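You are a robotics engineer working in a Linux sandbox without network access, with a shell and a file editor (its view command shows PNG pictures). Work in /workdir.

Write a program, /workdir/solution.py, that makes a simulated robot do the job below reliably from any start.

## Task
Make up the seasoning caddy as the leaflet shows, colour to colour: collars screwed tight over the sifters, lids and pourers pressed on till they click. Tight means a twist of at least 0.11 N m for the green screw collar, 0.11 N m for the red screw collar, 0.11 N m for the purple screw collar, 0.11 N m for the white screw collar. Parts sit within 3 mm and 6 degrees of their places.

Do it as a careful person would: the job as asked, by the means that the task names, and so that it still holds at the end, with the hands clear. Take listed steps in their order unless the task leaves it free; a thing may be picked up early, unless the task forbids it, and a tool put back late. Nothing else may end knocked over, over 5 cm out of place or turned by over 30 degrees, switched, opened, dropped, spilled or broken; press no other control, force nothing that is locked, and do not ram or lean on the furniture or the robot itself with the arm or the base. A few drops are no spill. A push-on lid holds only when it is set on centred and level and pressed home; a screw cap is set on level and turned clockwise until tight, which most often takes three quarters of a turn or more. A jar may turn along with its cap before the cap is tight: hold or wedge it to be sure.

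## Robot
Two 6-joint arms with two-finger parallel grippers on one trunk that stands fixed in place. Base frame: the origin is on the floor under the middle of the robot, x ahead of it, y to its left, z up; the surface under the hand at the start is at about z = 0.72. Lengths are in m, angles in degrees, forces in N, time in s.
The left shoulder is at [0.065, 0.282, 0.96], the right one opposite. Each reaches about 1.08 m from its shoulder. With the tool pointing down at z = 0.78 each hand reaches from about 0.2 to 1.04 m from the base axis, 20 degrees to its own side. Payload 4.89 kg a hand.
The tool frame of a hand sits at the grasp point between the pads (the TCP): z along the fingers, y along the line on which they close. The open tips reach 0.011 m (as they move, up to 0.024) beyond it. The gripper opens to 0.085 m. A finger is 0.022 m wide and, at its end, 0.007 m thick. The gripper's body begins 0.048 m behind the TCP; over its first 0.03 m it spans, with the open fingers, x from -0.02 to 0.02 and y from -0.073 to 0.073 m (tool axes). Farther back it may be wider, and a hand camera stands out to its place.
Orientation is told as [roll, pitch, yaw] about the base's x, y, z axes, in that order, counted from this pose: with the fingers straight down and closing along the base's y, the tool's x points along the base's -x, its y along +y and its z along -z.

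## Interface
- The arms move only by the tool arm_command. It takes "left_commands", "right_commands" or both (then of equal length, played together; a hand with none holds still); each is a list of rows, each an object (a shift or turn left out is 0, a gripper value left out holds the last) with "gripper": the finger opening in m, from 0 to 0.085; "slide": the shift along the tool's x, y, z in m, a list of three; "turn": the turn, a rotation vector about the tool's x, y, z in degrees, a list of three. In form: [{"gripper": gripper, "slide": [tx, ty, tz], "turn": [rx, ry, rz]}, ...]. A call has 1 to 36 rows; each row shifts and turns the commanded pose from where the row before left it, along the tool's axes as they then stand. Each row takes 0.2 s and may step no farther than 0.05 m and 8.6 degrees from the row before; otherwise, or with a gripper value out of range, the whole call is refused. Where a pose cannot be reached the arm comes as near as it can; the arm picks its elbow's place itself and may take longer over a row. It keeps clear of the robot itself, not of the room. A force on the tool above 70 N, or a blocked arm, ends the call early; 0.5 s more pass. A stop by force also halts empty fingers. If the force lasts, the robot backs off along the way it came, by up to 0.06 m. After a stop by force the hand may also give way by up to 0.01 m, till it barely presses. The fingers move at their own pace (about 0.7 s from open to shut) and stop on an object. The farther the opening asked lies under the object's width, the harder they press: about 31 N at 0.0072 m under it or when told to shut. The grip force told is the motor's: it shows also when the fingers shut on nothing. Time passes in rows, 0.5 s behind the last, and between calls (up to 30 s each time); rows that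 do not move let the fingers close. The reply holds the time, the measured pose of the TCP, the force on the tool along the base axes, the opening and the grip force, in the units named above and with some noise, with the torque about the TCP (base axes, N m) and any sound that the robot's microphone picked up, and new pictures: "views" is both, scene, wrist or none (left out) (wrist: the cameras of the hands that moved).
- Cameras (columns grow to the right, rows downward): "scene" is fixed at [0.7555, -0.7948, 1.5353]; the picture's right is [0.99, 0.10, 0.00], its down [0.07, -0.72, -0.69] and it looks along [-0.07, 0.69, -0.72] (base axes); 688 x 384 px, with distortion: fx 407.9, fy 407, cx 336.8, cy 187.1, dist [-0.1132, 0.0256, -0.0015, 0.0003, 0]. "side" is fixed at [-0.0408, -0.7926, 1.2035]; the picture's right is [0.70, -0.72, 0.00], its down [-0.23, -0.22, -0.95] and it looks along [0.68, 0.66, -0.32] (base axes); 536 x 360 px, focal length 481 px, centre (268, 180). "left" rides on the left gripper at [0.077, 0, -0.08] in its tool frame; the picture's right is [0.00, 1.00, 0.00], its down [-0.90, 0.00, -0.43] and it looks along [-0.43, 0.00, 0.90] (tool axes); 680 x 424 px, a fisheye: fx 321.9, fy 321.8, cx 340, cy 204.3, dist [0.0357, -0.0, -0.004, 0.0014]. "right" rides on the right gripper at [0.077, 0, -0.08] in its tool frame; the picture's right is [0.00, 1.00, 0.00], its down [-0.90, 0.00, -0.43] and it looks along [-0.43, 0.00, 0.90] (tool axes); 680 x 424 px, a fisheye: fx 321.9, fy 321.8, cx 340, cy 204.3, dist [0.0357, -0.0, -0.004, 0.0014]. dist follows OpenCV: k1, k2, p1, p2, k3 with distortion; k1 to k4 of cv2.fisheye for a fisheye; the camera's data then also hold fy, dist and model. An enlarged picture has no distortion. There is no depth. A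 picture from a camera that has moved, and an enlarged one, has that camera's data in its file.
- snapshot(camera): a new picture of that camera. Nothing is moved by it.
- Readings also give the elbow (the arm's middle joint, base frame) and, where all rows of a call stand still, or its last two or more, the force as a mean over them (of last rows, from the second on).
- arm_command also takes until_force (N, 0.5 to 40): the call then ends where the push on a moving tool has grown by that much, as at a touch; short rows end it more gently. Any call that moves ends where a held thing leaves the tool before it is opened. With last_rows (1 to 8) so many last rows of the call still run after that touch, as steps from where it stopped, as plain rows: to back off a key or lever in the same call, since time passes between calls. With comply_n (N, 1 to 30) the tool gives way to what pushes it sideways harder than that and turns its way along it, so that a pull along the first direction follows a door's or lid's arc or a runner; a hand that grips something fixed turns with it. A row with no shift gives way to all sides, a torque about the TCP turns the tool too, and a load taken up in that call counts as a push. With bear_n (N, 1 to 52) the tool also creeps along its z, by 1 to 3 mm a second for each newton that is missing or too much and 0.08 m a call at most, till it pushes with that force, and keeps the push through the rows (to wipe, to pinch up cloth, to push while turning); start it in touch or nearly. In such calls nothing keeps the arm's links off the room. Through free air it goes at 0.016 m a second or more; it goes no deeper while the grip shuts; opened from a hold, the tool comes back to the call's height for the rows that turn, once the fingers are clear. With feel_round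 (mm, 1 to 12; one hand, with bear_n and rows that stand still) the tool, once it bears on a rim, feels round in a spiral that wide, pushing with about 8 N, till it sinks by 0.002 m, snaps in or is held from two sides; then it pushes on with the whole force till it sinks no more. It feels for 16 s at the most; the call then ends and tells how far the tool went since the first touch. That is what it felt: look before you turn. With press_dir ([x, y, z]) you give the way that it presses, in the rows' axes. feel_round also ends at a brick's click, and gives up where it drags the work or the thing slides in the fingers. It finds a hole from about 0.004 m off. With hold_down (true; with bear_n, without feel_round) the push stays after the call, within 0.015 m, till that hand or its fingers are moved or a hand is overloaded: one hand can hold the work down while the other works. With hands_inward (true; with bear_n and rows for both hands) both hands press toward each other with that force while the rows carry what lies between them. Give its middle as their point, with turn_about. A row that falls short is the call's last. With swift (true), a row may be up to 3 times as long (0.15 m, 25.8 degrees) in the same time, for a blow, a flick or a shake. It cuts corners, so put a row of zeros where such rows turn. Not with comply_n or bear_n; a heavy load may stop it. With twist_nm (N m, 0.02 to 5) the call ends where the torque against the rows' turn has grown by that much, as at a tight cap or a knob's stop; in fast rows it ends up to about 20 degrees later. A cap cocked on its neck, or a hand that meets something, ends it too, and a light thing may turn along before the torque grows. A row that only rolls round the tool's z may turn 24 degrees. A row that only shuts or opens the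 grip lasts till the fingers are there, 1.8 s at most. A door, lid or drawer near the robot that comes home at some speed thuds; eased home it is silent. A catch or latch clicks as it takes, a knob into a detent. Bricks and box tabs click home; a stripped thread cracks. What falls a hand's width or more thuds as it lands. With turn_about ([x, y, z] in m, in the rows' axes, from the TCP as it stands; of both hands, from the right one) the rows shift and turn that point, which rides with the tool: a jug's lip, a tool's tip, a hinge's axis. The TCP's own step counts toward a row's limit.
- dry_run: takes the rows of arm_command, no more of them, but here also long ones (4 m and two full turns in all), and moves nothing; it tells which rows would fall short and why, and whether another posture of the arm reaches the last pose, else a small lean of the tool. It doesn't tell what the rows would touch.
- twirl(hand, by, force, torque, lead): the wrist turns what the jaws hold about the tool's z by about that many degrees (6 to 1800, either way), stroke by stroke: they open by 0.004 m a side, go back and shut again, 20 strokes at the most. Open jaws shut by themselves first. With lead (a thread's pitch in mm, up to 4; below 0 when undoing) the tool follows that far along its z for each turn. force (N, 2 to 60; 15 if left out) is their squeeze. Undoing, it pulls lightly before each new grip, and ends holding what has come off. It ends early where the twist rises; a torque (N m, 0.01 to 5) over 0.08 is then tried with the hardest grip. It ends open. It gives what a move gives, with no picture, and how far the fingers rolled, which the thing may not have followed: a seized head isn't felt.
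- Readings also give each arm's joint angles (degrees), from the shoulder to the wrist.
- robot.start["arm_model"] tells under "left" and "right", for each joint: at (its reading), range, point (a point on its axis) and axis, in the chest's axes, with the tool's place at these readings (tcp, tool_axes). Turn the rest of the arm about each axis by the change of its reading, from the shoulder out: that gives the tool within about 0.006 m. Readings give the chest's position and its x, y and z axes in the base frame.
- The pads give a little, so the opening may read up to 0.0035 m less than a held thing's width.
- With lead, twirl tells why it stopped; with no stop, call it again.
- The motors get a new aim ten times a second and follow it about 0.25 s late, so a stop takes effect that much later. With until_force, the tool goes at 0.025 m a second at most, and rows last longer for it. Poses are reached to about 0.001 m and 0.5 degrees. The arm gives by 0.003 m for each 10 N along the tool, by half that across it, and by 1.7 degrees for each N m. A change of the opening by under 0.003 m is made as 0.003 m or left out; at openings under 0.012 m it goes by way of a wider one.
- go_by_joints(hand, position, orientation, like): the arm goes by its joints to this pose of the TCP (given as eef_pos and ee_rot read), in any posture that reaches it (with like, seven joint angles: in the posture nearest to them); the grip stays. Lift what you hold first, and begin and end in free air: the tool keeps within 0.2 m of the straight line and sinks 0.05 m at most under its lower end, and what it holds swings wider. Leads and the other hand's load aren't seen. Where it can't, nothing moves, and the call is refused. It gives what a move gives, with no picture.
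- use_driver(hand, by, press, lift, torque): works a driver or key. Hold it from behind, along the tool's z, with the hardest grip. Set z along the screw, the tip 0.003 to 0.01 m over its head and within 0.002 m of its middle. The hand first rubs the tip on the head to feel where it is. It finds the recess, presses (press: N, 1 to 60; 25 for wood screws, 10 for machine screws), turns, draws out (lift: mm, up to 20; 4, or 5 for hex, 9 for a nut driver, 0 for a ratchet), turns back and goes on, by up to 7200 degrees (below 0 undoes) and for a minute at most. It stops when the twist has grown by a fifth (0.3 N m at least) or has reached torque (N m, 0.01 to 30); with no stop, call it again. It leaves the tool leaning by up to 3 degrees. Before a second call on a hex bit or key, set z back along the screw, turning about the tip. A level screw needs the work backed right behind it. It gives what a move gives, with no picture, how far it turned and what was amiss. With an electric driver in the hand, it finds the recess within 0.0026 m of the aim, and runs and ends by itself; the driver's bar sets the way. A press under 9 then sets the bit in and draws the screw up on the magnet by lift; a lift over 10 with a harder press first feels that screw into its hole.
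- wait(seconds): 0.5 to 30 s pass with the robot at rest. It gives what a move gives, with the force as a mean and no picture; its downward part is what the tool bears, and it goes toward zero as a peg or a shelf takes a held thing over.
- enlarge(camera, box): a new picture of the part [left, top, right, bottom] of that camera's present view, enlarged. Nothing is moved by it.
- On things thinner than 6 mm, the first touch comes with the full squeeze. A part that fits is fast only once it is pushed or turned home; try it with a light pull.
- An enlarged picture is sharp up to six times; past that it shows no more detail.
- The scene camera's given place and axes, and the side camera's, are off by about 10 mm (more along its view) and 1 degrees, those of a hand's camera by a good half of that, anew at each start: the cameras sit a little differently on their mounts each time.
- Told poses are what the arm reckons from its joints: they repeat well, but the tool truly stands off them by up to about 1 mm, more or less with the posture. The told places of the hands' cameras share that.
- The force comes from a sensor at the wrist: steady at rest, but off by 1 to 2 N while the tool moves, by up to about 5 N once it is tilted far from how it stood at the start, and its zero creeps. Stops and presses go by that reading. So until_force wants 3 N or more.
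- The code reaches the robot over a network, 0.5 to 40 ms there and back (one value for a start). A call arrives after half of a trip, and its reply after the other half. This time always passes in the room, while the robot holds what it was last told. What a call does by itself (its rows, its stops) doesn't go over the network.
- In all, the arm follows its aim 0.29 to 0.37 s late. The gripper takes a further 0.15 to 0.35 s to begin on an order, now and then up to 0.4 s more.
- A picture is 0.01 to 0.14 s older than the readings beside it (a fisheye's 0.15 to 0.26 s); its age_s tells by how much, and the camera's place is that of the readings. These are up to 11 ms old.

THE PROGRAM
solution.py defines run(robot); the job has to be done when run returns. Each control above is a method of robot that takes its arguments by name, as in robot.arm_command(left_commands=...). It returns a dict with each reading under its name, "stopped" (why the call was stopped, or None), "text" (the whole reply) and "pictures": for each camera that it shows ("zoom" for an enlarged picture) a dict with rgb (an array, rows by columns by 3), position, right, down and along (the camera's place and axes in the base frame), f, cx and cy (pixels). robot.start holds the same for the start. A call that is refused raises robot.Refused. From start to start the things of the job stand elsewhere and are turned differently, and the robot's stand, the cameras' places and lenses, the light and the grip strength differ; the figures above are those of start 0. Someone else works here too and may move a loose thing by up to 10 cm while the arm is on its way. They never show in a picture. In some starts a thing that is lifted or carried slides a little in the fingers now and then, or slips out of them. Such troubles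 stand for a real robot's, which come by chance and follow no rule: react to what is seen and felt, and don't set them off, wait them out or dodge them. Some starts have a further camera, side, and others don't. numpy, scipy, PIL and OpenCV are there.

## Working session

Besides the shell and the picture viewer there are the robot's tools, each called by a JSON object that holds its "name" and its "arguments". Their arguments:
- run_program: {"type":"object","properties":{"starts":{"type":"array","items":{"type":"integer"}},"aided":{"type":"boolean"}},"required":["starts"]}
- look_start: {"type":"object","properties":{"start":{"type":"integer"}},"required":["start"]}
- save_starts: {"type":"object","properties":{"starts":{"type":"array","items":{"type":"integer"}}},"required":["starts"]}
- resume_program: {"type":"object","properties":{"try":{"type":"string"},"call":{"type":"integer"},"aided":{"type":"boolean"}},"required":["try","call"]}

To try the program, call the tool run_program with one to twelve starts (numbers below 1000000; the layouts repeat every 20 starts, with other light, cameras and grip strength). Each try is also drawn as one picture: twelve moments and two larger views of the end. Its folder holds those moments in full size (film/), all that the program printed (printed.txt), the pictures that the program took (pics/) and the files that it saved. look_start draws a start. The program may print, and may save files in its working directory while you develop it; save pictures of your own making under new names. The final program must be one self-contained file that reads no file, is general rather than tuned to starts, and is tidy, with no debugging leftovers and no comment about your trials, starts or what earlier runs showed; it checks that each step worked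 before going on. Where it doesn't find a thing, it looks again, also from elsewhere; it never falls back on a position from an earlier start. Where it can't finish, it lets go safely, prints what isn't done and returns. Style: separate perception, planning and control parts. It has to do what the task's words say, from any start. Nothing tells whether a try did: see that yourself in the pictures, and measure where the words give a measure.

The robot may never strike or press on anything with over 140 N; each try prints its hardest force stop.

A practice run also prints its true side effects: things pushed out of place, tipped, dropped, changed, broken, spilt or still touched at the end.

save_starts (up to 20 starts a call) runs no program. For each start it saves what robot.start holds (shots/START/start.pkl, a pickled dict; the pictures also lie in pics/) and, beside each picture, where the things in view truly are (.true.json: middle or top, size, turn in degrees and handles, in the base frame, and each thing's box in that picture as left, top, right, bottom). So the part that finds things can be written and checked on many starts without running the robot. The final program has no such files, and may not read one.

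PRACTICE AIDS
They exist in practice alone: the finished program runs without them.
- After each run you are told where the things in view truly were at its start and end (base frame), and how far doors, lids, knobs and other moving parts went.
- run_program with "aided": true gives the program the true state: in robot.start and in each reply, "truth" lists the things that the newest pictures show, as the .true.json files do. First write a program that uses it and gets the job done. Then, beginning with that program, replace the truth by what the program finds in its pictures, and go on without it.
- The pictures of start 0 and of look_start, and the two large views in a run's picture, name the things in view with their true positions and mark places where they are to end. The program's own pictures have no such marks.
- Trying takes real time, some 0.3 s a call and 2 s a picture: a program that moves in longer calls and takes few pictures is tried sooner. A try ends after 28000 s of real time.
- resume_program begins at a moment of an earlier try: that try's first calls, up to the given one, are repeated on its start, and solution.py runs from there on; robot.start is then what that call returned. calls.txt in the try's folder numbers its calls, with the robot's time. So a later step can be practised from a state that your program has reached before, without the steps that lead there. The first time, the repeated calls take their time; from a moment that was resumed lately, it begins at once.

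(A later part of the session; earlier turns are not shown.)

View /workdir/v/a.png

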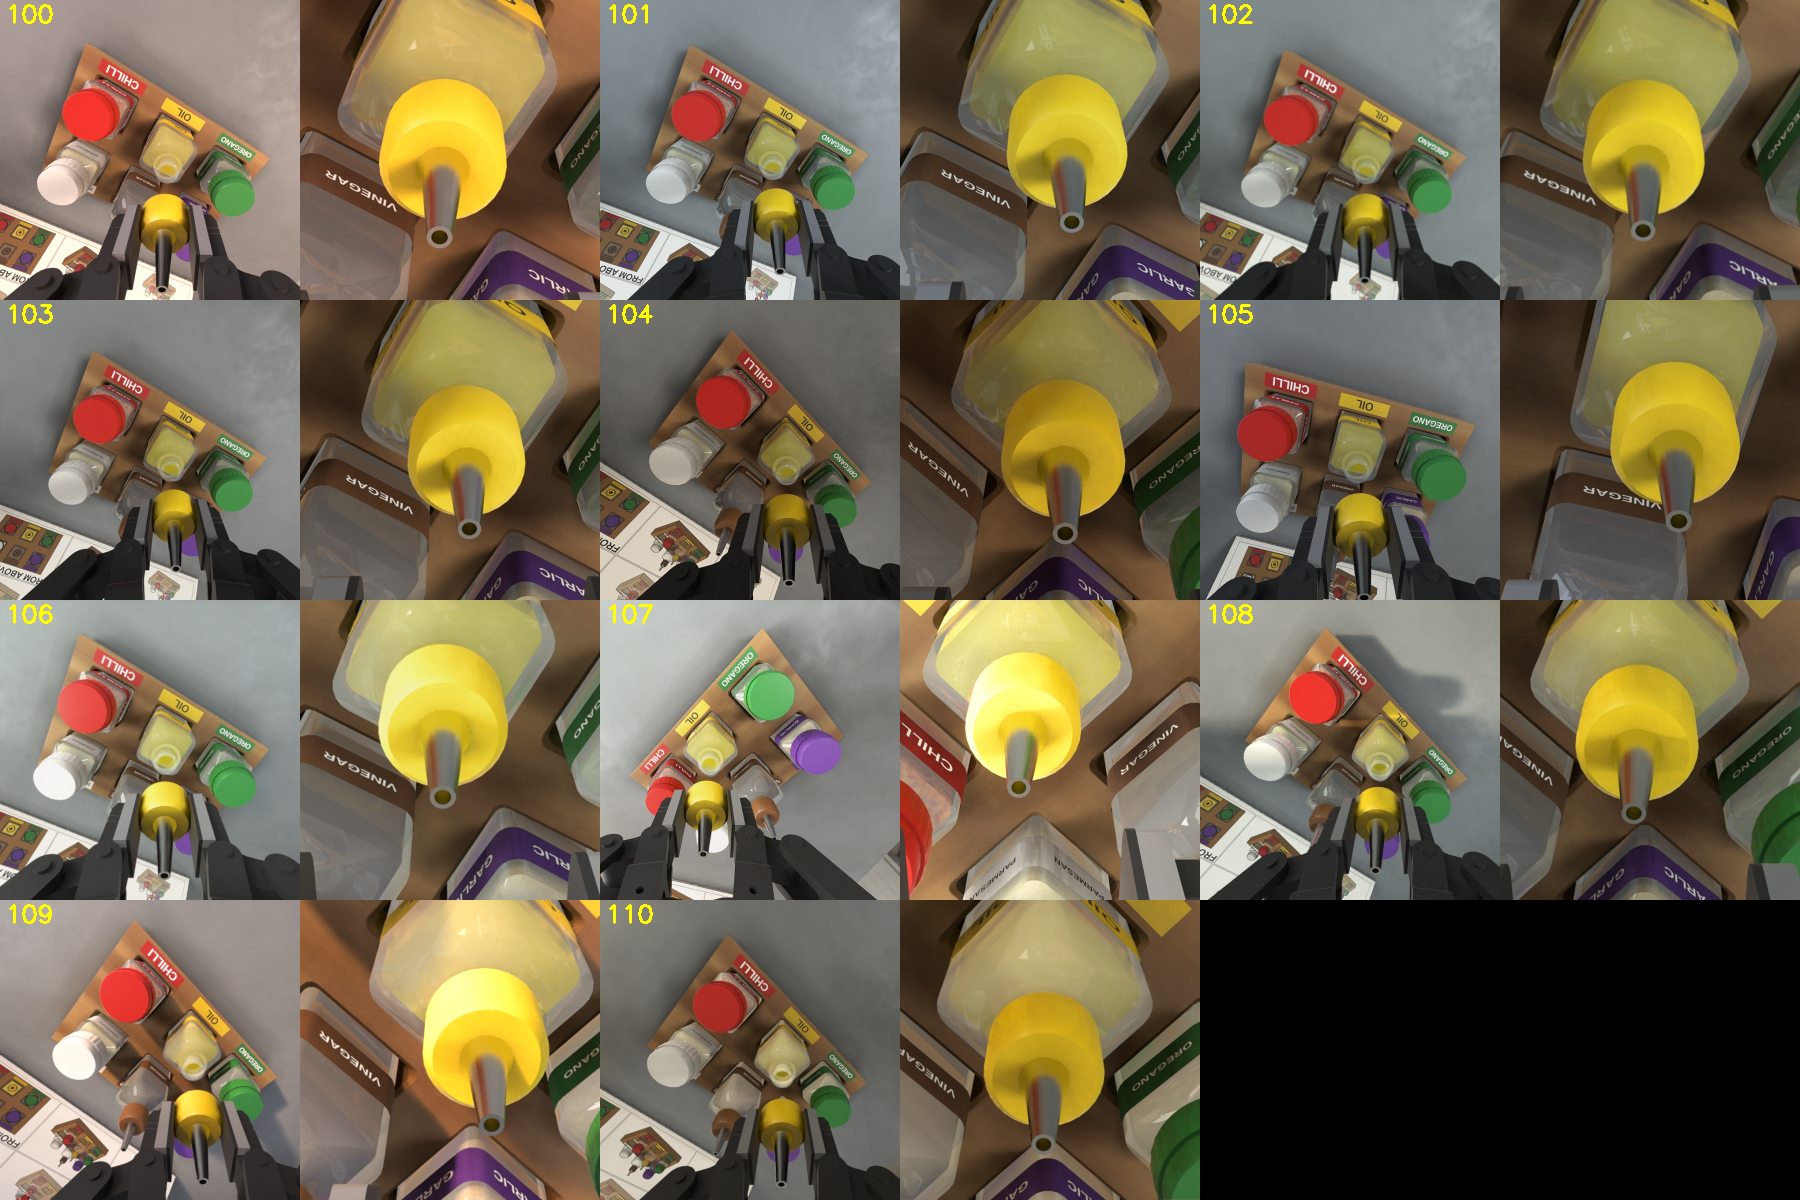

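```bash
cd /workdir; md5sum solution.py old/solution_g.py; wc -l solution.py src/*.py; ls runs | tail -20
```

```text
303215a8e9b15e9292b0830eb1eac34b  solution.py
303215a8e9b15e9292b0830eb1eac34b  old/solution_g.py
  2402 solution.py
    16 src/00_head.py
   270 src/10_things.py
   239 src/20_views.py
   148 src/30_caddy.py
   376 src/40_detect.py
   438 src/50_plan.py
   206 src/60_arm.py
    69 src/65_cell.py
   224 src/70_look.py
   110 src/75_handle.py
   200 src/80_seat.py
   106 src/90_job.py
  4804 total
034_start6
034_start9
035_start1
035_start13
035_start14
035_start16
035_start6
035_start9
036_start100
036_start101
036_start102
036_start103
036_start104
036_start105
036_start106
036_start107
036_start108
036_start109
036_start110
036_start111
```

```bash
cd /workdir; cat runs/036_start111/printed.txt | head -120; ls runs/036_start111 runs/036_start111/pics | head -150
```

```text
Trying again: the right arm was stopped: stopped in row 7 (right hand): the held thing left the tool; the commanded pose is now the measured one.
Trying again: the sifter is not where it was.
Trying again: the sifter is not where it was.
Trying again: the sifter is not where it was.
Trying again: the sifter is not where it was.
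Trying again: the sifter is not where it was.
Trying again: the sifter is not where it was.
Trying again: the sifter is not where it was.
Trying again: the sifter is not where it was.
Trying again: the sifter is not where it was.
Giving up: every attempt at the green place's sifter has failed.
Not done: sifter (green), collar (white), collar (purple), collar (red), collar (green), lid (white), lid (purple), lid (red), lid (green), cruet (brown), cruet (yellow), pourer (brown), pourer (yellow).
runs/036_start111:
calls.txt
film
film.png
pics
printed.txt
solution.py

runs/036_start111/pics:
000_left.json
000_left.png
000_right.json
000_right.png
000_scene.json
000_scene.png
000_side.json
000_side.png
006_zoom.json
006_zoom.png
009_zoom.json
009_zoom.png
011_zoom.json
011_zoom.png
013_zoom.json
013_zoom.png
016_zoom.json
016_zoom.png
018_zoom.json
018_zoom.png
022_zoom.json
022_zoom.png
024_zoom.json
024_zoom.png
027_zoom.json
027_zoom.png
029_zoom.json
029_zoom.png
031_zoom.json
031_zoom.png
034_zoom.json
034_zoom.png
036_zoom.json
036_zoom.png
038_zoom.json
038_zoom.png
041_zoom.json
041_zoom.png
043_zoom.json
043_zoom.png
046_zoom.json
046_zoom.png
048_zoom.json
048_zoom.png
051_zoom.json
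051_zoom.png
057_zoom.json
057_zoom.png
059_zoom.json
059_zoom.png
062_zoom.json
062_zoom.png
064_zoom.json
064_zoom.png
074_zoom.json
074_zoom.png
079_zoom.json
079_zoom.png
084_zoom.json
084_zoom.png
089_zoom.json
089_zoom.png
094_zoom.json
094_zoom.png
1003_zoom.json
1003_zoom.png
1007_zoom.json
1007_zoom.png
1011_zoom.json
1011_zoom.png
1016_zoom.json
1016_zoom.png
101_zoom.json
101_zoom.png
1020_zoom.json
1020_zoom.png
1024_zoom.json
1024_zoom.png
1028_zoom.json
1028_zoom.png
1032_zoom.json
1032_zoom.png
1036_zoom.json
1036_zoom.png
1043_zoom.json
1043_zoom.png
1047_zoom.json
1047_zoom.png
104_zoom.json
104_zoom.png
1051_zoom.json
1051_zoom.png
1055_zoom.json
1055_zoom.png
1059_zoom.json
1059_zoom.png
1064_zoom.json
1064_zoom.png
1071_zoom.json
1071_zoom.png
1075_zoom.json
1075_zoom.png
1079_zoom.json
1079_zoom.png
1083_zoom.json
1083_zoom.png
1087_zoom.json
1087_zoom.png
1091_zoom.json
1091_zoom.png
1095_zoom.json
1095_zoom.png
1099_zoom.json
1099_zoom.png
109_zoom.json
109_zoom.png
1103_zoom.json
1103_zoom.png
1107_zoom.json
1107_zoom.png
1111_zoom.json
1111_zoom.png
115_zoom.json
115_zoom.png
118_zoom.json
118_zoom.png
120_zoom.json
120_zoom.png
126_zoom.json
126_zoom.png
132_zoom.json
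132_zoom.png
136_zoom.json
136_zoom.png
140_zoom.json
140_zoom.png
147_zoom.json
147_zoom.png
158_zoom.json
158_zoom.png
161_zoom.json
```

```bash
cd /workdir; cat src/00_head.py src/10_things.py src/65_cell.py src/70_look.py
```

```text
"""Makes up the seasoning caddy in the leaflet's order.

Jars go into their pockets, then come sifters, screw collars and lids, then the cruets and their pourers.
The file has five parts: what the things look like, perception, planning, control, and the job itself.
Lengths are in metres and angles in radians unless a name or a robot call says otherwise.
"""
import copy
import itertools
import re
from dataclasses import dataclass, field

import cv2
import numpy as np
from scipy.optimize import least_squares
from scipy.spatial.transform import Rotation

# ======================================================================================================================
# The things
# ======================================================================================================================

TABLE = 0.72
UP = np.array([0.0, 0.0, 1.0])
WORK_AREA = (0.18, -0.70, 1.02, 0.42)  # least x, least y, greatest x, greatest y

CADDY_HALF = (0.131, 0.089)
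CADDY_HEIGHT = 0.038
POCKET_PITCH = (0.082, 0.041)
POCKET_HALF = 0.0253
POCKET_FLOOR = 0.010
TAG_ROW = 0.0785
TAG_HALF = (0.028, 0.007)
POCKETS = {"purple": (-1, 1), "brown": (0, 1), "white": (1, 1), "green": (-1, -1), "yellow": (0, -1), "red": (1, -1)}

LEAFLET_HALF_WIDTH = 0.21
LEAFLET_HEIGHT = 0.27
LEAFLET_LEAN = np.radians(30)
LEAFLET_DEPTH = 0.19  # from its lower edge to the wall that it stands against

SHAKER_COLOURS = ("white", "purple", "red", "green")
CRUET_COLOURS = ("brown", "yellow")
PAINT = {"white": (225, 225, 222), "purple": (105, 58, 150), "red": (200, 48, 42), "green": (60, 130, 54),
         "yellow": (226, 192, 45), "brown": (135, 84, 50), "oak": (180, 125, 75), "grey": (130, 130, 130)}

THREAD_PITCH = 0.003
THREAD_TRAVEL = 0.006  # from where a collar first rests on its jar to where it is tight
STEPS = ("jar", "sifter", "collar", "lid", "cruet", "pourer")
BASE_OF = {"sifter": "jar", "collar": "sifter", "lid": "collar", "pourer": "cruet"}
SEAT_HEIGHTS = {"sifter": 0.078, "collar": -0.002, "lid": 0.016, "pourer": 0.112}  # of its foot over its base's foot


@dataclass(frozen=True)
class Shape:
    """A kind of part as it stands upright, measured from the middle of its foot.

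    A contour is (square or not, height, half width, where it shows). SIDE edges show on the side toward the camera;
    so do TOP and FOOT edges, and all round from above or from below; UPPER and UNDER ones only from above or from
    below; an OUTLINE only against the background. The hull is made of rings given by the first three of these.
    """
    height: float
    radius: float
    contours: tuple
    hull: tuple
    band: tuple  # the heights between which its side is most plainly seen; on a bottle, those of the label
    colours: tuple
    attitudes: tuple  # in which it can rest on the table; the first is how it is laid out

    @property
    def square(self):
        return self.hull[0][0]


SIDE, TOP, FOOT, UPPER, UNDER, OUTLINE = range(6)
UPRIGHT, LYING, OVERTURNED = range(3)
POURER_CAP = 0.0204
SIFTER_PLUG = 0.0148
GLASS_CORNER = 0.0075
FILL_HALF = 0.0217
FILL_FOOT = (True, 0.004, FILL_HALF, FOOT)  # shows plainly only while a bottle lies on its side
SHAPES = {
    "jar": Shape(0.086, 0.024,
                 ((False, 0.086, 0.0159, TOP), (False, 0.086, 0.0189, TOP), (True, 0.0618, FILL_HALF, TOP),
                  (True, 0.0561, 0.024, SIDE), (True, 0.034, 0.024, SIDE), (True, 0.0015, 0.024, FOOT)),
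                 ((True, 0, 0.024), (True, 0.033, 0.024), (True, 0.066, 0.024), (False, 0.086, 0.0195)),
                 (0.034, 0.0561), SHAKER_COLOURS, (UPRIGHT, LYING)),
    "cruet": Shape(0.126, 0.024,
                   ((False, 0.126, 0.0075, TOP), (False, 0.1254, 0.0102, TOP), (False, 0.1118, 0.0135, TOP),
                    (True, 0.0795, FILL_HALF, TOP), (True, 0.0596, 0.024, SIDE), (True, 0.0375, 0.024, SIDE),
                    (True, 0.0012, 0.024, FOOT)),
                   ((True, 0, 0.024), (True, 0.045, 0.024), (True, 0.089, 0.024), (False, 0.126, 0.011)),
                   (0.0375, 0.0596), CRUET_COLOURS, (UPRIGHT, LYING)),
    "sifter": Shape(0.011, 0.019,
                    ((False, 0.0105, 0.01865, TOP), (False, 0.008, 0.01865, UNDER), (False, 0.0, 0.0138, UNDER)),
                    ((False, 0, SIFTER_PLUG), (False, 0.008, 0.0194), (False, 0.011, 0.0194)),
                    (0.008, 0.011), ("grey",), (UPRIGHT, OVERTURNED)),
    "collar": Shape(0.022, 0.0235,
                    ((False, 0.022, 0.0145, UPPER), (False, 0.022, 0.01735, UPPER), (False, 0.0159, 0.02295, TOP),
                     (False, 0.0, 0.0232, FOOT), (False, 0.0, 0.0205, UNDER)),
                    ((False, 0, 0.024), (False, 0.016, 0.024), (False, 0.022, 0.0185)),
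                    (0, 0.016), SHAKER_COLOURS, (UPRIGHT, LYING, OVERTURNED)),
    "lid": Shape(0.011, 0.0215,
                 ((False, 0.0109, 0.02055, TOP), (False, 0.0, 0.0216, FOOT), (False, 0.0, 0.0193, UNDER)),
                 ((False, 0, 0.022), (False, 0.011, 0.022)),
                 (0, 0.011), SHAKER_COLOURS, (UPRIGHT, LYING, OVERTURNED)),
    "pourer": Shape(0.0485, 0.014,
                    ((False, 0.0485, 0.0015, TOP), (False, 0.0485, 0.0024, OUTLINE), (False, POURER_CAP, 0.006, FOOT),
                     (False, POURER_CAP, 0.012, UPPER), (False, 0.0177, 0.0141, OUTLINE), (False, 0.0002, 0.0141, FOOT),
                     (False, 0.0012, 0.0105, UNDER)),
                    ((False, 0, 0.0145), (False, POURER_CAP, 0.0145), (False, 0.0485, 0.003)),
                    (0, POURER_CAP), CRUET_COLOURS, (LYING, UPRIGHT)),
}
PAINTED_RINGS = {  # (height, radius) of circles on which a part shows its colour: upright, and overturned
    "sifter": (((0.011, 0.0155), (0.011, 0.0165)), ((0, 0.005), (0, 0.01))),
    "collar": (((0.022, 0.016), (0.016, 0.021)), ((0, 0.022),)),
    "lid": (((0.011, 0.004), (0.011, 0.0115), (0.011, 0.017)), ((0, 0.02), (0.008, 0.004))),
}


def unit(v):
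    return v / np.linalg.norm(v, axis=-1, keepdims=True)


def turn(axis, angle):
    """The rotation matrix about an axis, given by its letter or as a unit vector."""
    axis = np.eye(3)["xyz".index(axis)] if isinstance(axis, str) else axis
    return Rotation.from_rotvec(axis * angle).as_matrix()


def level_gap(a, b):
    """The distance between two points as seen from above."""
    return np.hypot(a[0] - b[0], a[1] - b[1])


def wrap(angle, period=2 * np.pi):
    return (angle + period / 2) % period - period / 2


@dataclass
class Pose:
    p: np.ndarray
    R: np.ndarray = field(default_factory=lambda: np.eye(3))

    @staticmethod
    def flat(x, y, z=TABLE, yaw=0.0):
        return Pose(np.array([x, y, z], float), turn("z", yaw))

    @property
    def yaw(self):
        return np.arctan2(-self.R[0, 1], self.R[1, 1])

    def __matmul__(self, other):
        return Pose(self.p + self.R @ other.p, self.R @ other.R)

    def inverse(self):
        return Pose(-self.R.T @ self.p, self.R.T)

    def to_world(self, points):
        return np.asarray(points) @ self.R.T + self.p

    def to_local(self, points):
        return (np.asarray(points) - self.p) @ self.R

    def shifted(self, shift):
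        return Pose(self.p + shift, self.R)

    def nudged(self, step):
        """Shifted by step[:3] and turned by step[3:], both along its own axes."""
        return self @ Pose(np.asarray(step[:3], float), Rotation.from_rotvec(step[3:6]).as_matrix())


@dataclass(eq=False)
class Thing:
    kind: str
    colour: str
    pose: Pose
    score: float = 0.0

    @property
    def shape(self):
        return SHAPES[self.kind]

    @property
    def attitude(self):
        rise = self.pose.R[2, 2]
        return LYING if abs(rise) < 0.35 else UPRIGHT if rise > 0 else OVERTURNED

    @property
    def slant(self):
        """The sine of the angle between its axis and the vertical."""
        return np.hypot(*self.pose.R[:2, 2])

    @property
    def leaning(self):
        return 0.05 < self.slant < 0.998

    @property
    def heading(self):
        """The way in which the top of a lying or leaning part points."""
        return np.arctan2(self.pose.R[1, 2], self.pose.R[0, 2])

    @property
    def length(self):
        """From its foot to its top, not counting a spout."""
        return POURER_CAP if self.kind == "pourer" else self.shape.height

    @property
    def middle(self):
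        return self.pose.to_world(UP * self.length / 2)

    def outline(self):
        """Points all round the part, in rings from its foot to its top."""
        angles = np.radians(np.arange(22.5 / 2, 360, 22.5))
        circle = np.stack([np.cos(angles), np.sin(angles), 0 * angles], 1)
        marks = (-1, -0.5, 0, 0.5, 1)
        square = np.array([(x, y, 0) for x in marks for y in marks if 1 in (abs(x), abs(y))])
        return self.pose.to_world(np.concatenate([(square if is_square else circle) * half + UP * height
                                                  for is_square, height, half in self.shape.hull]))

    def at(self, pose):
        return Thing(self.kind, self.colour, pose, self.score)

    def turned_round(self):
        """This part with its band in the same place and its top toward the other side."""
        return self.at(self.pose @ Pose(UP * sum(self.shape.band), turn("x", np.pi)))

    def resting(self, spot, R):
        """This part as it would rest on the table with its middle over the spot, turned to R."""
        turned = self.at(Pose(np.zeros(3), R))
        reach = self.length / 2 * abs(R[2, 2]) + self.shape.radius * turned.slant
        return self.at(Pose(np.append(spot, TABLE + reach) - turned.middle, R))

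    def settled(self):
        """The rotation nearest to its own in which the part can rest."""
        axis = self.pose.R[:, 2]
        level = (UP, turn("z", self.heading)[:, 0], -UP)[self.attitude]
        return Rotation.from_quat([*np.cross(axis, level), 1 + axis @ level]).as_matrix() @ self.pose.R

    def turned_about_middle(self, R):
        """This part with its middle in the same place, turned to R."""
        return self.at(Pose(self.middle - R[:, 2] * self.length / 2, R))

    def fits(self, kind, colour):
        """Whether it is the part for such a place; the sifters are all alike."""
        return self.kind == kind and self.colour in (colour, "grey")

    def crowds(self, other, distance):
        """Whether two parts are too near for both to be there; one that leans needs less than that distance."""
        return level_gap(self.middle, other.middle) < distance * (0.55 if self.leaning or other.leaning else 1)

    def __str__(self):
        return self.kind if self.kind == "sifter" else f"{self.colour} {self.kind}"


def on_table(kind, attitude, spot, yaw, score):
    """A part of no colour as yet with its middle over the spot; it leans where the attitude is no whole number."""
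    R = turn("z", yaw) @ turn("y", attitude * np.pi / 2)
    return Thing(kind, "", Pose(np.zeros(3), R), score).resting(spot, R)


def pocket_pose(caddy, colour):
    column, row = POCKETS[colour]
    return caddy @ Pose(np.array([column * POCKET_PITCH[0], row * POCKET_PITCH[1], POCKET_FLOOR]))


CAMERA_IN_TOOL = Pose(np.array([0.077, 0.0, -0.08]), turn("y", np.radians(-25.5)) @ turn("z", np.pi / 2))
PALM = np.array([(-0.02, -0.04, -0.06), (0.02, 0.04, -0.048)])


def hand_boxes(opening):
    """The hand as boxes (low corner, high corner) in the tool frame; the first four are the fingers."""
    half = opening / 2
    tip = fingertip(opening)
    right = [((-0.011, half, tip - 0.032), (0.011, half + 0.009, tip)),
             ((-0.014, half - 0.004, tip - 0.052), (0.014, half + 0.024, tip - 0.032)),
             ((-0.020, 0.0, -0.095), (0.020, max(half + 0.032, 0.066), tip - 0.048))]
    boxes = []
    for low, high in right:
        boxes += [(low, high), ((low[0], -high[1], low[2]), (high[0], -low[1], high[2]))]
    boxes += [((-0.056, -0.040, -0.21), (0.040, 0.040, -0.075)), ((0.040, -0.016, -0.125), (0.102, 0.016, -0.075))]
    return np.array(boxes)


def fingertip(opening):
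    """How far the fingertips reach beyond the TCP: their linkage carries them forward as they close."""
    return np.sqrt(0.0575 ** 2 - (opening / 2 - 0.0057) ** 2) - 0.033


# ======================================================================================================================
# Control: both arms in the scene
# ======================================================================================================================

SURVEY_HEIGHT = TABLE + 0.36
SHOULDER_SLACK = 0.015
WARY_FORCE = 8
PARKING = {"right": (0.42, -0.60), "left": (0.38, 0.64)}


class Cell:
    """The two arms and the scene that they share. One arm works at a time while the other waits at its side."""

    def __init__(self, robot):
        readings = dict(robot.start)
        self.arms = [Arm(robot, hand, readings) for hand in PARKING]
        self.scene = None
        self.done = set()  # the places, as (kind, colour), whose parts have been fastened and checked
        self.twist = 0.0  # the turn of the wrist to prefer, so that a new attempt comes from another side

    @property
    def worker(self):
        """The arm that assembles; the other one only brings parts within its reach."""
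        return self.arms[0]

    def park(self, arm):
        spot = hand_pose((*PARKING[arm.hand], SURVEY_HEIGHT), 0)
        if pose_gap(arm.pose, spot)[0] > 0.01:
            self.follow(arm, spot)

    def make_way_for(self, arm):
        for other in self.arms:
            if other is not arm:
                self.park(other)

    def follow(self, arm, target):
        """Goes to the pose by a clear way. Down among the parts, it goes slowly enough to stop at a touch."""
        if self.scene is None:
            arm.rise(target.p[2])
            arm.move(target)
            return
        path = arm.held and plan_path(self.scene, arm.chain, arm.pose, target, arm.body(), loaded=True)
        if not (path and arm.can_follow(path)):
            path = plan_path(self.scene, arm.chain, arm.pose, target, arm.body())
        if path is None:
            raise Setback(f"no clear way for the {arm.hand} arm")
        for pose in path:
            sinking = pose.p[2] < arm.pose.p[2] - 0.01 and pose.to_world(arm.body())[:, 2].min() < CARRY_HEIGHT - 0.01
            arm.move(pose, pace=0.7 if arm.held else 1.0, **({"until_force": WARY_FORCE} if sinking else {}))

    def travel(self, arm, target):
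        self.make_way_for(arm)
        self.follow(arm, target)

    def choose(self, arm, poses, body, target=None):
        """The best of the tool poses that the arm has room and reach for, or None.

        The way back up has to stay open even if the hand ends a little nearer to the other shoulder than planned.
        """
        other, = (other for other in self.arms if other is not arm)
        for pose in roomiest(self.scene, arm.chain, poses, body, target, self.twist)[:8]:
            self.make_way_for(arm)
            path = plan_path(self.scene, arm.chain, arm.pose, pose, body)
            slack = SHOULDER_SLACK * unit((other.chain.base - pose.p) * (1, 1, 0))
            if path and arm.can_follow(path + [pose.shifted(slack), path[-2].shifted(slack)]):
                return pose
        return None


# ======================================================================================================================
# The job: looking
# ======================================================================================================================

SURVEY_ROWS = (0.42, 0.59, 0.76)
SURVEY_COLUMNS = {"right": (-0.5, -0.3, -0.1), "left": (0.28, 0.09)}
SURVEY_SHIFTS = ((0.03, 0.08), (-0.04, -0.07))


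def tour(cell, shift):
    """Pictures of the whole table from high up; each arm takes those of its side, the worker last."""
    views = []
    for arm in cell.arms[::-1]:
        for index, y in enumerate(SURVEY_COLUMNS[arm.hand]):
            for x in SURVEY_ROWS[::(-1) ** index]:
                spot = hand_pose((x + shift[0], y + shift[1], SURVEY_HEIGHT), 0)
                if cell.scene is None or cell.scene.room_for(arm.chain, [spot], arm.body()) > 0.02:
                    cell.travel(arm, spot)
                    views.append(arm.look_below())
    return views


def caddy_views(cell, arm, caddy, swing):
    """Pictures of the whole caddy with the hand turned either way, and with it shifted to either side."""
    cell.make_way_for(arm)
    views = []
    for twist, aside in ((-swing, 0), (0, -0.11), (0, 0.11), (swing, 0)):
        yaw = arm.chain.bearing(caddy.p) + twist
        outward = caddy.p + turn("z", yaw) @ (-0.04, aside, 0) - arm.chain.base
        outward *= min(1.0, 0.78 / np.hypot(*outward[:2]))
        arm.move(hand_pose((*(arm.chain.base + outward)[:2], TABLE + 0.31), yaw))
        views.append(arm.look(caddy_edges().placed(caddy).points))
    return views


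def calibrate_from_afar(cell, arm, caddy):
    """Learns how the arm's camera sits on its mount. Returns the views used and the caddy's pose as they show it."""
    for swing in np.radians((85, 70, 100)):
        views = caddy_views(cell, arm, caddy, swing)
        error, fitted, quality = exact_mount(views, *rough_mount(views, caddy))
        if quality > 0.7:
            arm.mount_error = error
            return views, fitted
        caddy = search_caddy(views[-2:])[0]
    raise Setback(f"the {arm.hand} camera does not show the caddy clearly")


def calibrate_from_near(cell, far_views):
    """Refines the mount of the worker's camera with views of the empty caddy from as near as it will see the parts."""
    arm, scene = cell.worker, cell.scene
    for least in (0.85, 0.75, 0.65):
        views = []
        for yaw in arm.chain.bearing(scene.caddy.p) + np.radians((150, 75, 0, -75, -150)):
            spot = hand_pose(scene.caddy.p + UP * 0.1, yaw)
            if scene.room_for(arm.chain, [spot], arm.body()) > 0.015:
                cell.travel(arm, spot)
                views.append(arm.look(caddy_edges().placed(scene.caddy).points))
        error, caddy, quality = exact_mount(far_views + views, arm.mount_error, scene.caddy)
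        if quality > least:
            arm.mount_error, scene.caddy = error, caddy
            return
        find_caddy(cell)
        far_views, scene.caddy = calibrate_from_afar(cell, arm, scene.caddy)


def learn_scene(cell, views):
    """Finds the caddy in views of the whole table, calibrates both cameras on it, and finds the leaflet and parts."""
    caddy, _ = search_caddy(views)
    cell.arms.sort(key=lambda arm: np.linalg.norm(arm.chain.base - caddy.p))
    far_views, caddy = calibrate_from_afar(cell, cell.worker, caddy)
    calibrate_from_afar(cell, cell.arms[1], caddy)
    errors = {arm.hand: arm.mount_error for arm in cell.arms}
    views = [view.calibrated(errors[view.hand]) for view in views]
    leaflet, quality = find_leaflet(views, caddy)
    if quality < 0.3:
        raise Setback("the leaflet, which the arms have to keep clear of, is not to be seen")
    cell.scene = Scene(caddy, leaflet)
    cell.scene.take_in(detect(views, WORK_AREA, AS_LAID_OUT, cell.scene.ruled_out))
    cell.scene.mark_spots(*bare_table(views, WORK_AREA))
    calibrate_from_near(cell, far_views)


def first_survey(cell):
    for shift in ((0, 0), *SURVEY_SHIFTS):
        try:
            learn_scene(cell, tour(cell, shift))
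            return
        except Setback as trouble:
            print(f"Looking again: {trouble}.")
    raise Stuck("the pictures do not show where things stand")


def survey_again(cell, shift, kind):
    cell.scene.take_in(detect(tour(cell, shift), WORK_AREA, after_a_fall(kind), cell.scene.ruled_out))


def views_round(cell, point):
    """Pictures of the table round a point from a few places above it."""
    arm = min(cell.arms, key=lambda arm: max(np.hypot(*(point - arm.chain.base)[:2]), 0.75))
    body = arm.body()
    views = []
    for angle in np.radians((0, 120, 240)):
        eye = point[:2] + 0.07 * turn("z", angle)[:2, 0]
        yaw = arm.chain.bearing(eye)
        outward = turn("z", yaw)[:2, 0]
        wanted = np.hypot(*(eye - arm.chain.base[:2])) + CAMERA_IN_TOOL.p[0]
        for reach in np.clip(wanted, 0.42, 0.82) - np.arange(0, 0.25, 0.04):
            spot = hand_pose((*(arm.chain.base[:2] + reach * outward), TABLE + 0.27), yaw)
            if cell.scene.room_for(arm.chain, [spot], body) > 0.02:
                cell.travel(arm, spot)
                views.append(arm.look_below().without(arm.load()))
                break
    return views


def look_round(cell, thing):
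    """Takes anew what lies near the place where a part last was. If it was missed there before, it may be leaning."""
    scene, views = cell.scene, views_round(cell, thing.middle)
    sought = after_a_fall(thing.kind) + (propped_up(thing.kind) if scene.doubts(thing) > 1 else [])
    found = detect(views, around(thing.middle, 0.17), sought, scene.ruled_out) if views else []
    scene.take_in([other for other in found if not other.leaning or other.crowds(thing, 0.04)])


def look_in_odd_places(cell, kind, colour, point):
    """Looks round a point for a small part that leans against something or lies on top of the caddy."""
    scene, views, area = cell.scene, views_round(cell, point), around(point, 0.17)
    stable = [(kind, attitude) for attitude in SHAPES[kind].attitudes if attitude != LYING or kind == "pourer"]
    if views and not SHAPES[kind].square:
        found = detect(views, area, after_a_fall(kind) + propped_up(kind), scene.ruled_out)
        found += detect(views, area, stable, scene.off_caddy, CADDY_HEIGHT)
        scene.take_in([thing for thing in found if thing.fits(kind, colour)])


def find(cell, kind, colour):
    """The loose part for this place. If none is known, the table is looked over, then the places where one got lost."""
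    scene = cell.scene
    for shift in SURVEY_SHIFTS:
        if scene.likeliest(kind, colour) is None:
            survey_again(cell, shift, kind)
        for lost in [thing for thing in scene.lost[::-1] if thing.fits(kind, colour)][:4]:
            if scene.likeliest(kind, colour) is None:
                look_in_odd_places(cell, kind, colour, lost.middle + np.append(shift, 0) / 3)
    thing = scene.likeliest(kind, colour)
    if thing is None:
        raise Stuck(f"no {kind} for the {colour} place is to be seen")
    return thing


def find_caddy(cell):
    """Looks for the caddy in the neighbourhood of where it was."""
    scene = cell.scene
    views = views_round(cell, scene.caddy.p)
    yaws = scene.caddy.yaw + np.radians(np.arange(-60, 61, 4))
    rough, _ = match_caddy(views, around(scene.caddy.p, 0.3), yaws, 0.004)
    rough, _ = match_caddy(views, around(rough.p, 0.19), rough.yaw + np.radians(np.arange(-4, 5)), 0.002)
    hiding = [Thing(kind, colour, rough @ pose) for (kind, colour), pose in scene.seated.items()]
    caddy, quality = fit_caddy([view.without(hiding) for view in views], rough)
    if quality > 0.6:
        scene.caddy = caddy


def track_caddy(scene, arm):
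    """Takes the caddy's pose anew from where the hand is."""
    view = arm.look(caddy_edges().placed(scene.caddy).points)
    hiding = scene.seated_things() + scene.loose + arm.load()
    caddy, quality = fit_caddy([view.without(hiding)], scene.caddy)
    if quality < 0.6:
        raise CaddyMoved("the caddy is not where it was")
    scene.caddy = caddy


def confirm(scene, arm, thing):
    """Takes a loose part's pose anew from where the hand is."""
    view = arm.look(thing.outline())
    view = view.without(scene.in_front_of(thing, view.camera.p))
    fitted = fit_on_table(thing, [view], (0.003, 0.002, 0.0015, 0.001, 0.001),
                          ring_of_starts(0.004) + ring_of_starts(0.009))
    if fitted.score < least_fit(thing, view) or not looks_like(fitted, view):
        raise Missing(thing)
    thing.pose = fitted.pose


def seen_in_hand(arm):
    """Takes anew how the held part sits in the fingers. Returns whether the picture shows that."""
    part = arm.held
    if not arm.gripping():
        raise Setback(f"the {part} is not in the fingers")
    placed, = arm.load()
    view = arm.look(placed.outline())
    pose, quality = fit_in_hand(part, view)
    seen = quality > least_fit(placed, view)
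    if seen:
        part.pose = pose
    return seen


def check_hold(arm):
    """Makes sure that the held part is seen, and that the fingertips would not reach its place before it does."""
    part = arm.held
    seen = seen_in_hand(arm)
    if not seen or part.pose.to_local(UP * fingertip(arm.opening))[2] < TIP_HEIGHTS[part.kind] - 0.0025:
        raise BadHold(f"the {part} has shifted in the fingers")


def measure_seated(scene, arm, kind, colour):
    """Takes anew where in the caddy a seated part stands, by its top. Returns whether it is seen there."""
    thing = scene.seated_thing(kind, colour)
    top = thing.pose.to_world(contour_edges(False, thing.length, thing.shape.radius).points)
    view = arm.look(top).without(arm.load())
    fitted = fit_seated(thing, view, above=-1 if kind in ("lid", "pourer") else thing.length - 0.007)
    seen = fitted.score > least_fit(thing, view) and bool(arm.held or looks_like(fitted, view) or kind != "sifter")
    if seen:
        scene.seat(kind, colour, fitted.pose)
    return seen


def jar_skew(scene, arm, colour):
    """How far a seated jar is turned from square in its pocket, by its label; None if that is not seen."""
    jar = scene.seated_thing("jar", colour)
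    hiding = [scene.seated_thing(*key) for key in scene.seated if key != ("jar", colour) and key[1] == colour]
    fitted = fit_seated(jar, arm.look(jar.outline()).without(hiding), above=CADDY_HEIGHT - POCKET_FLOOR)
    return wrap(fitted.pose.yaw - scene.caddy.yaw, np.pi / 2) if fitted.score > 0.4 else None
```

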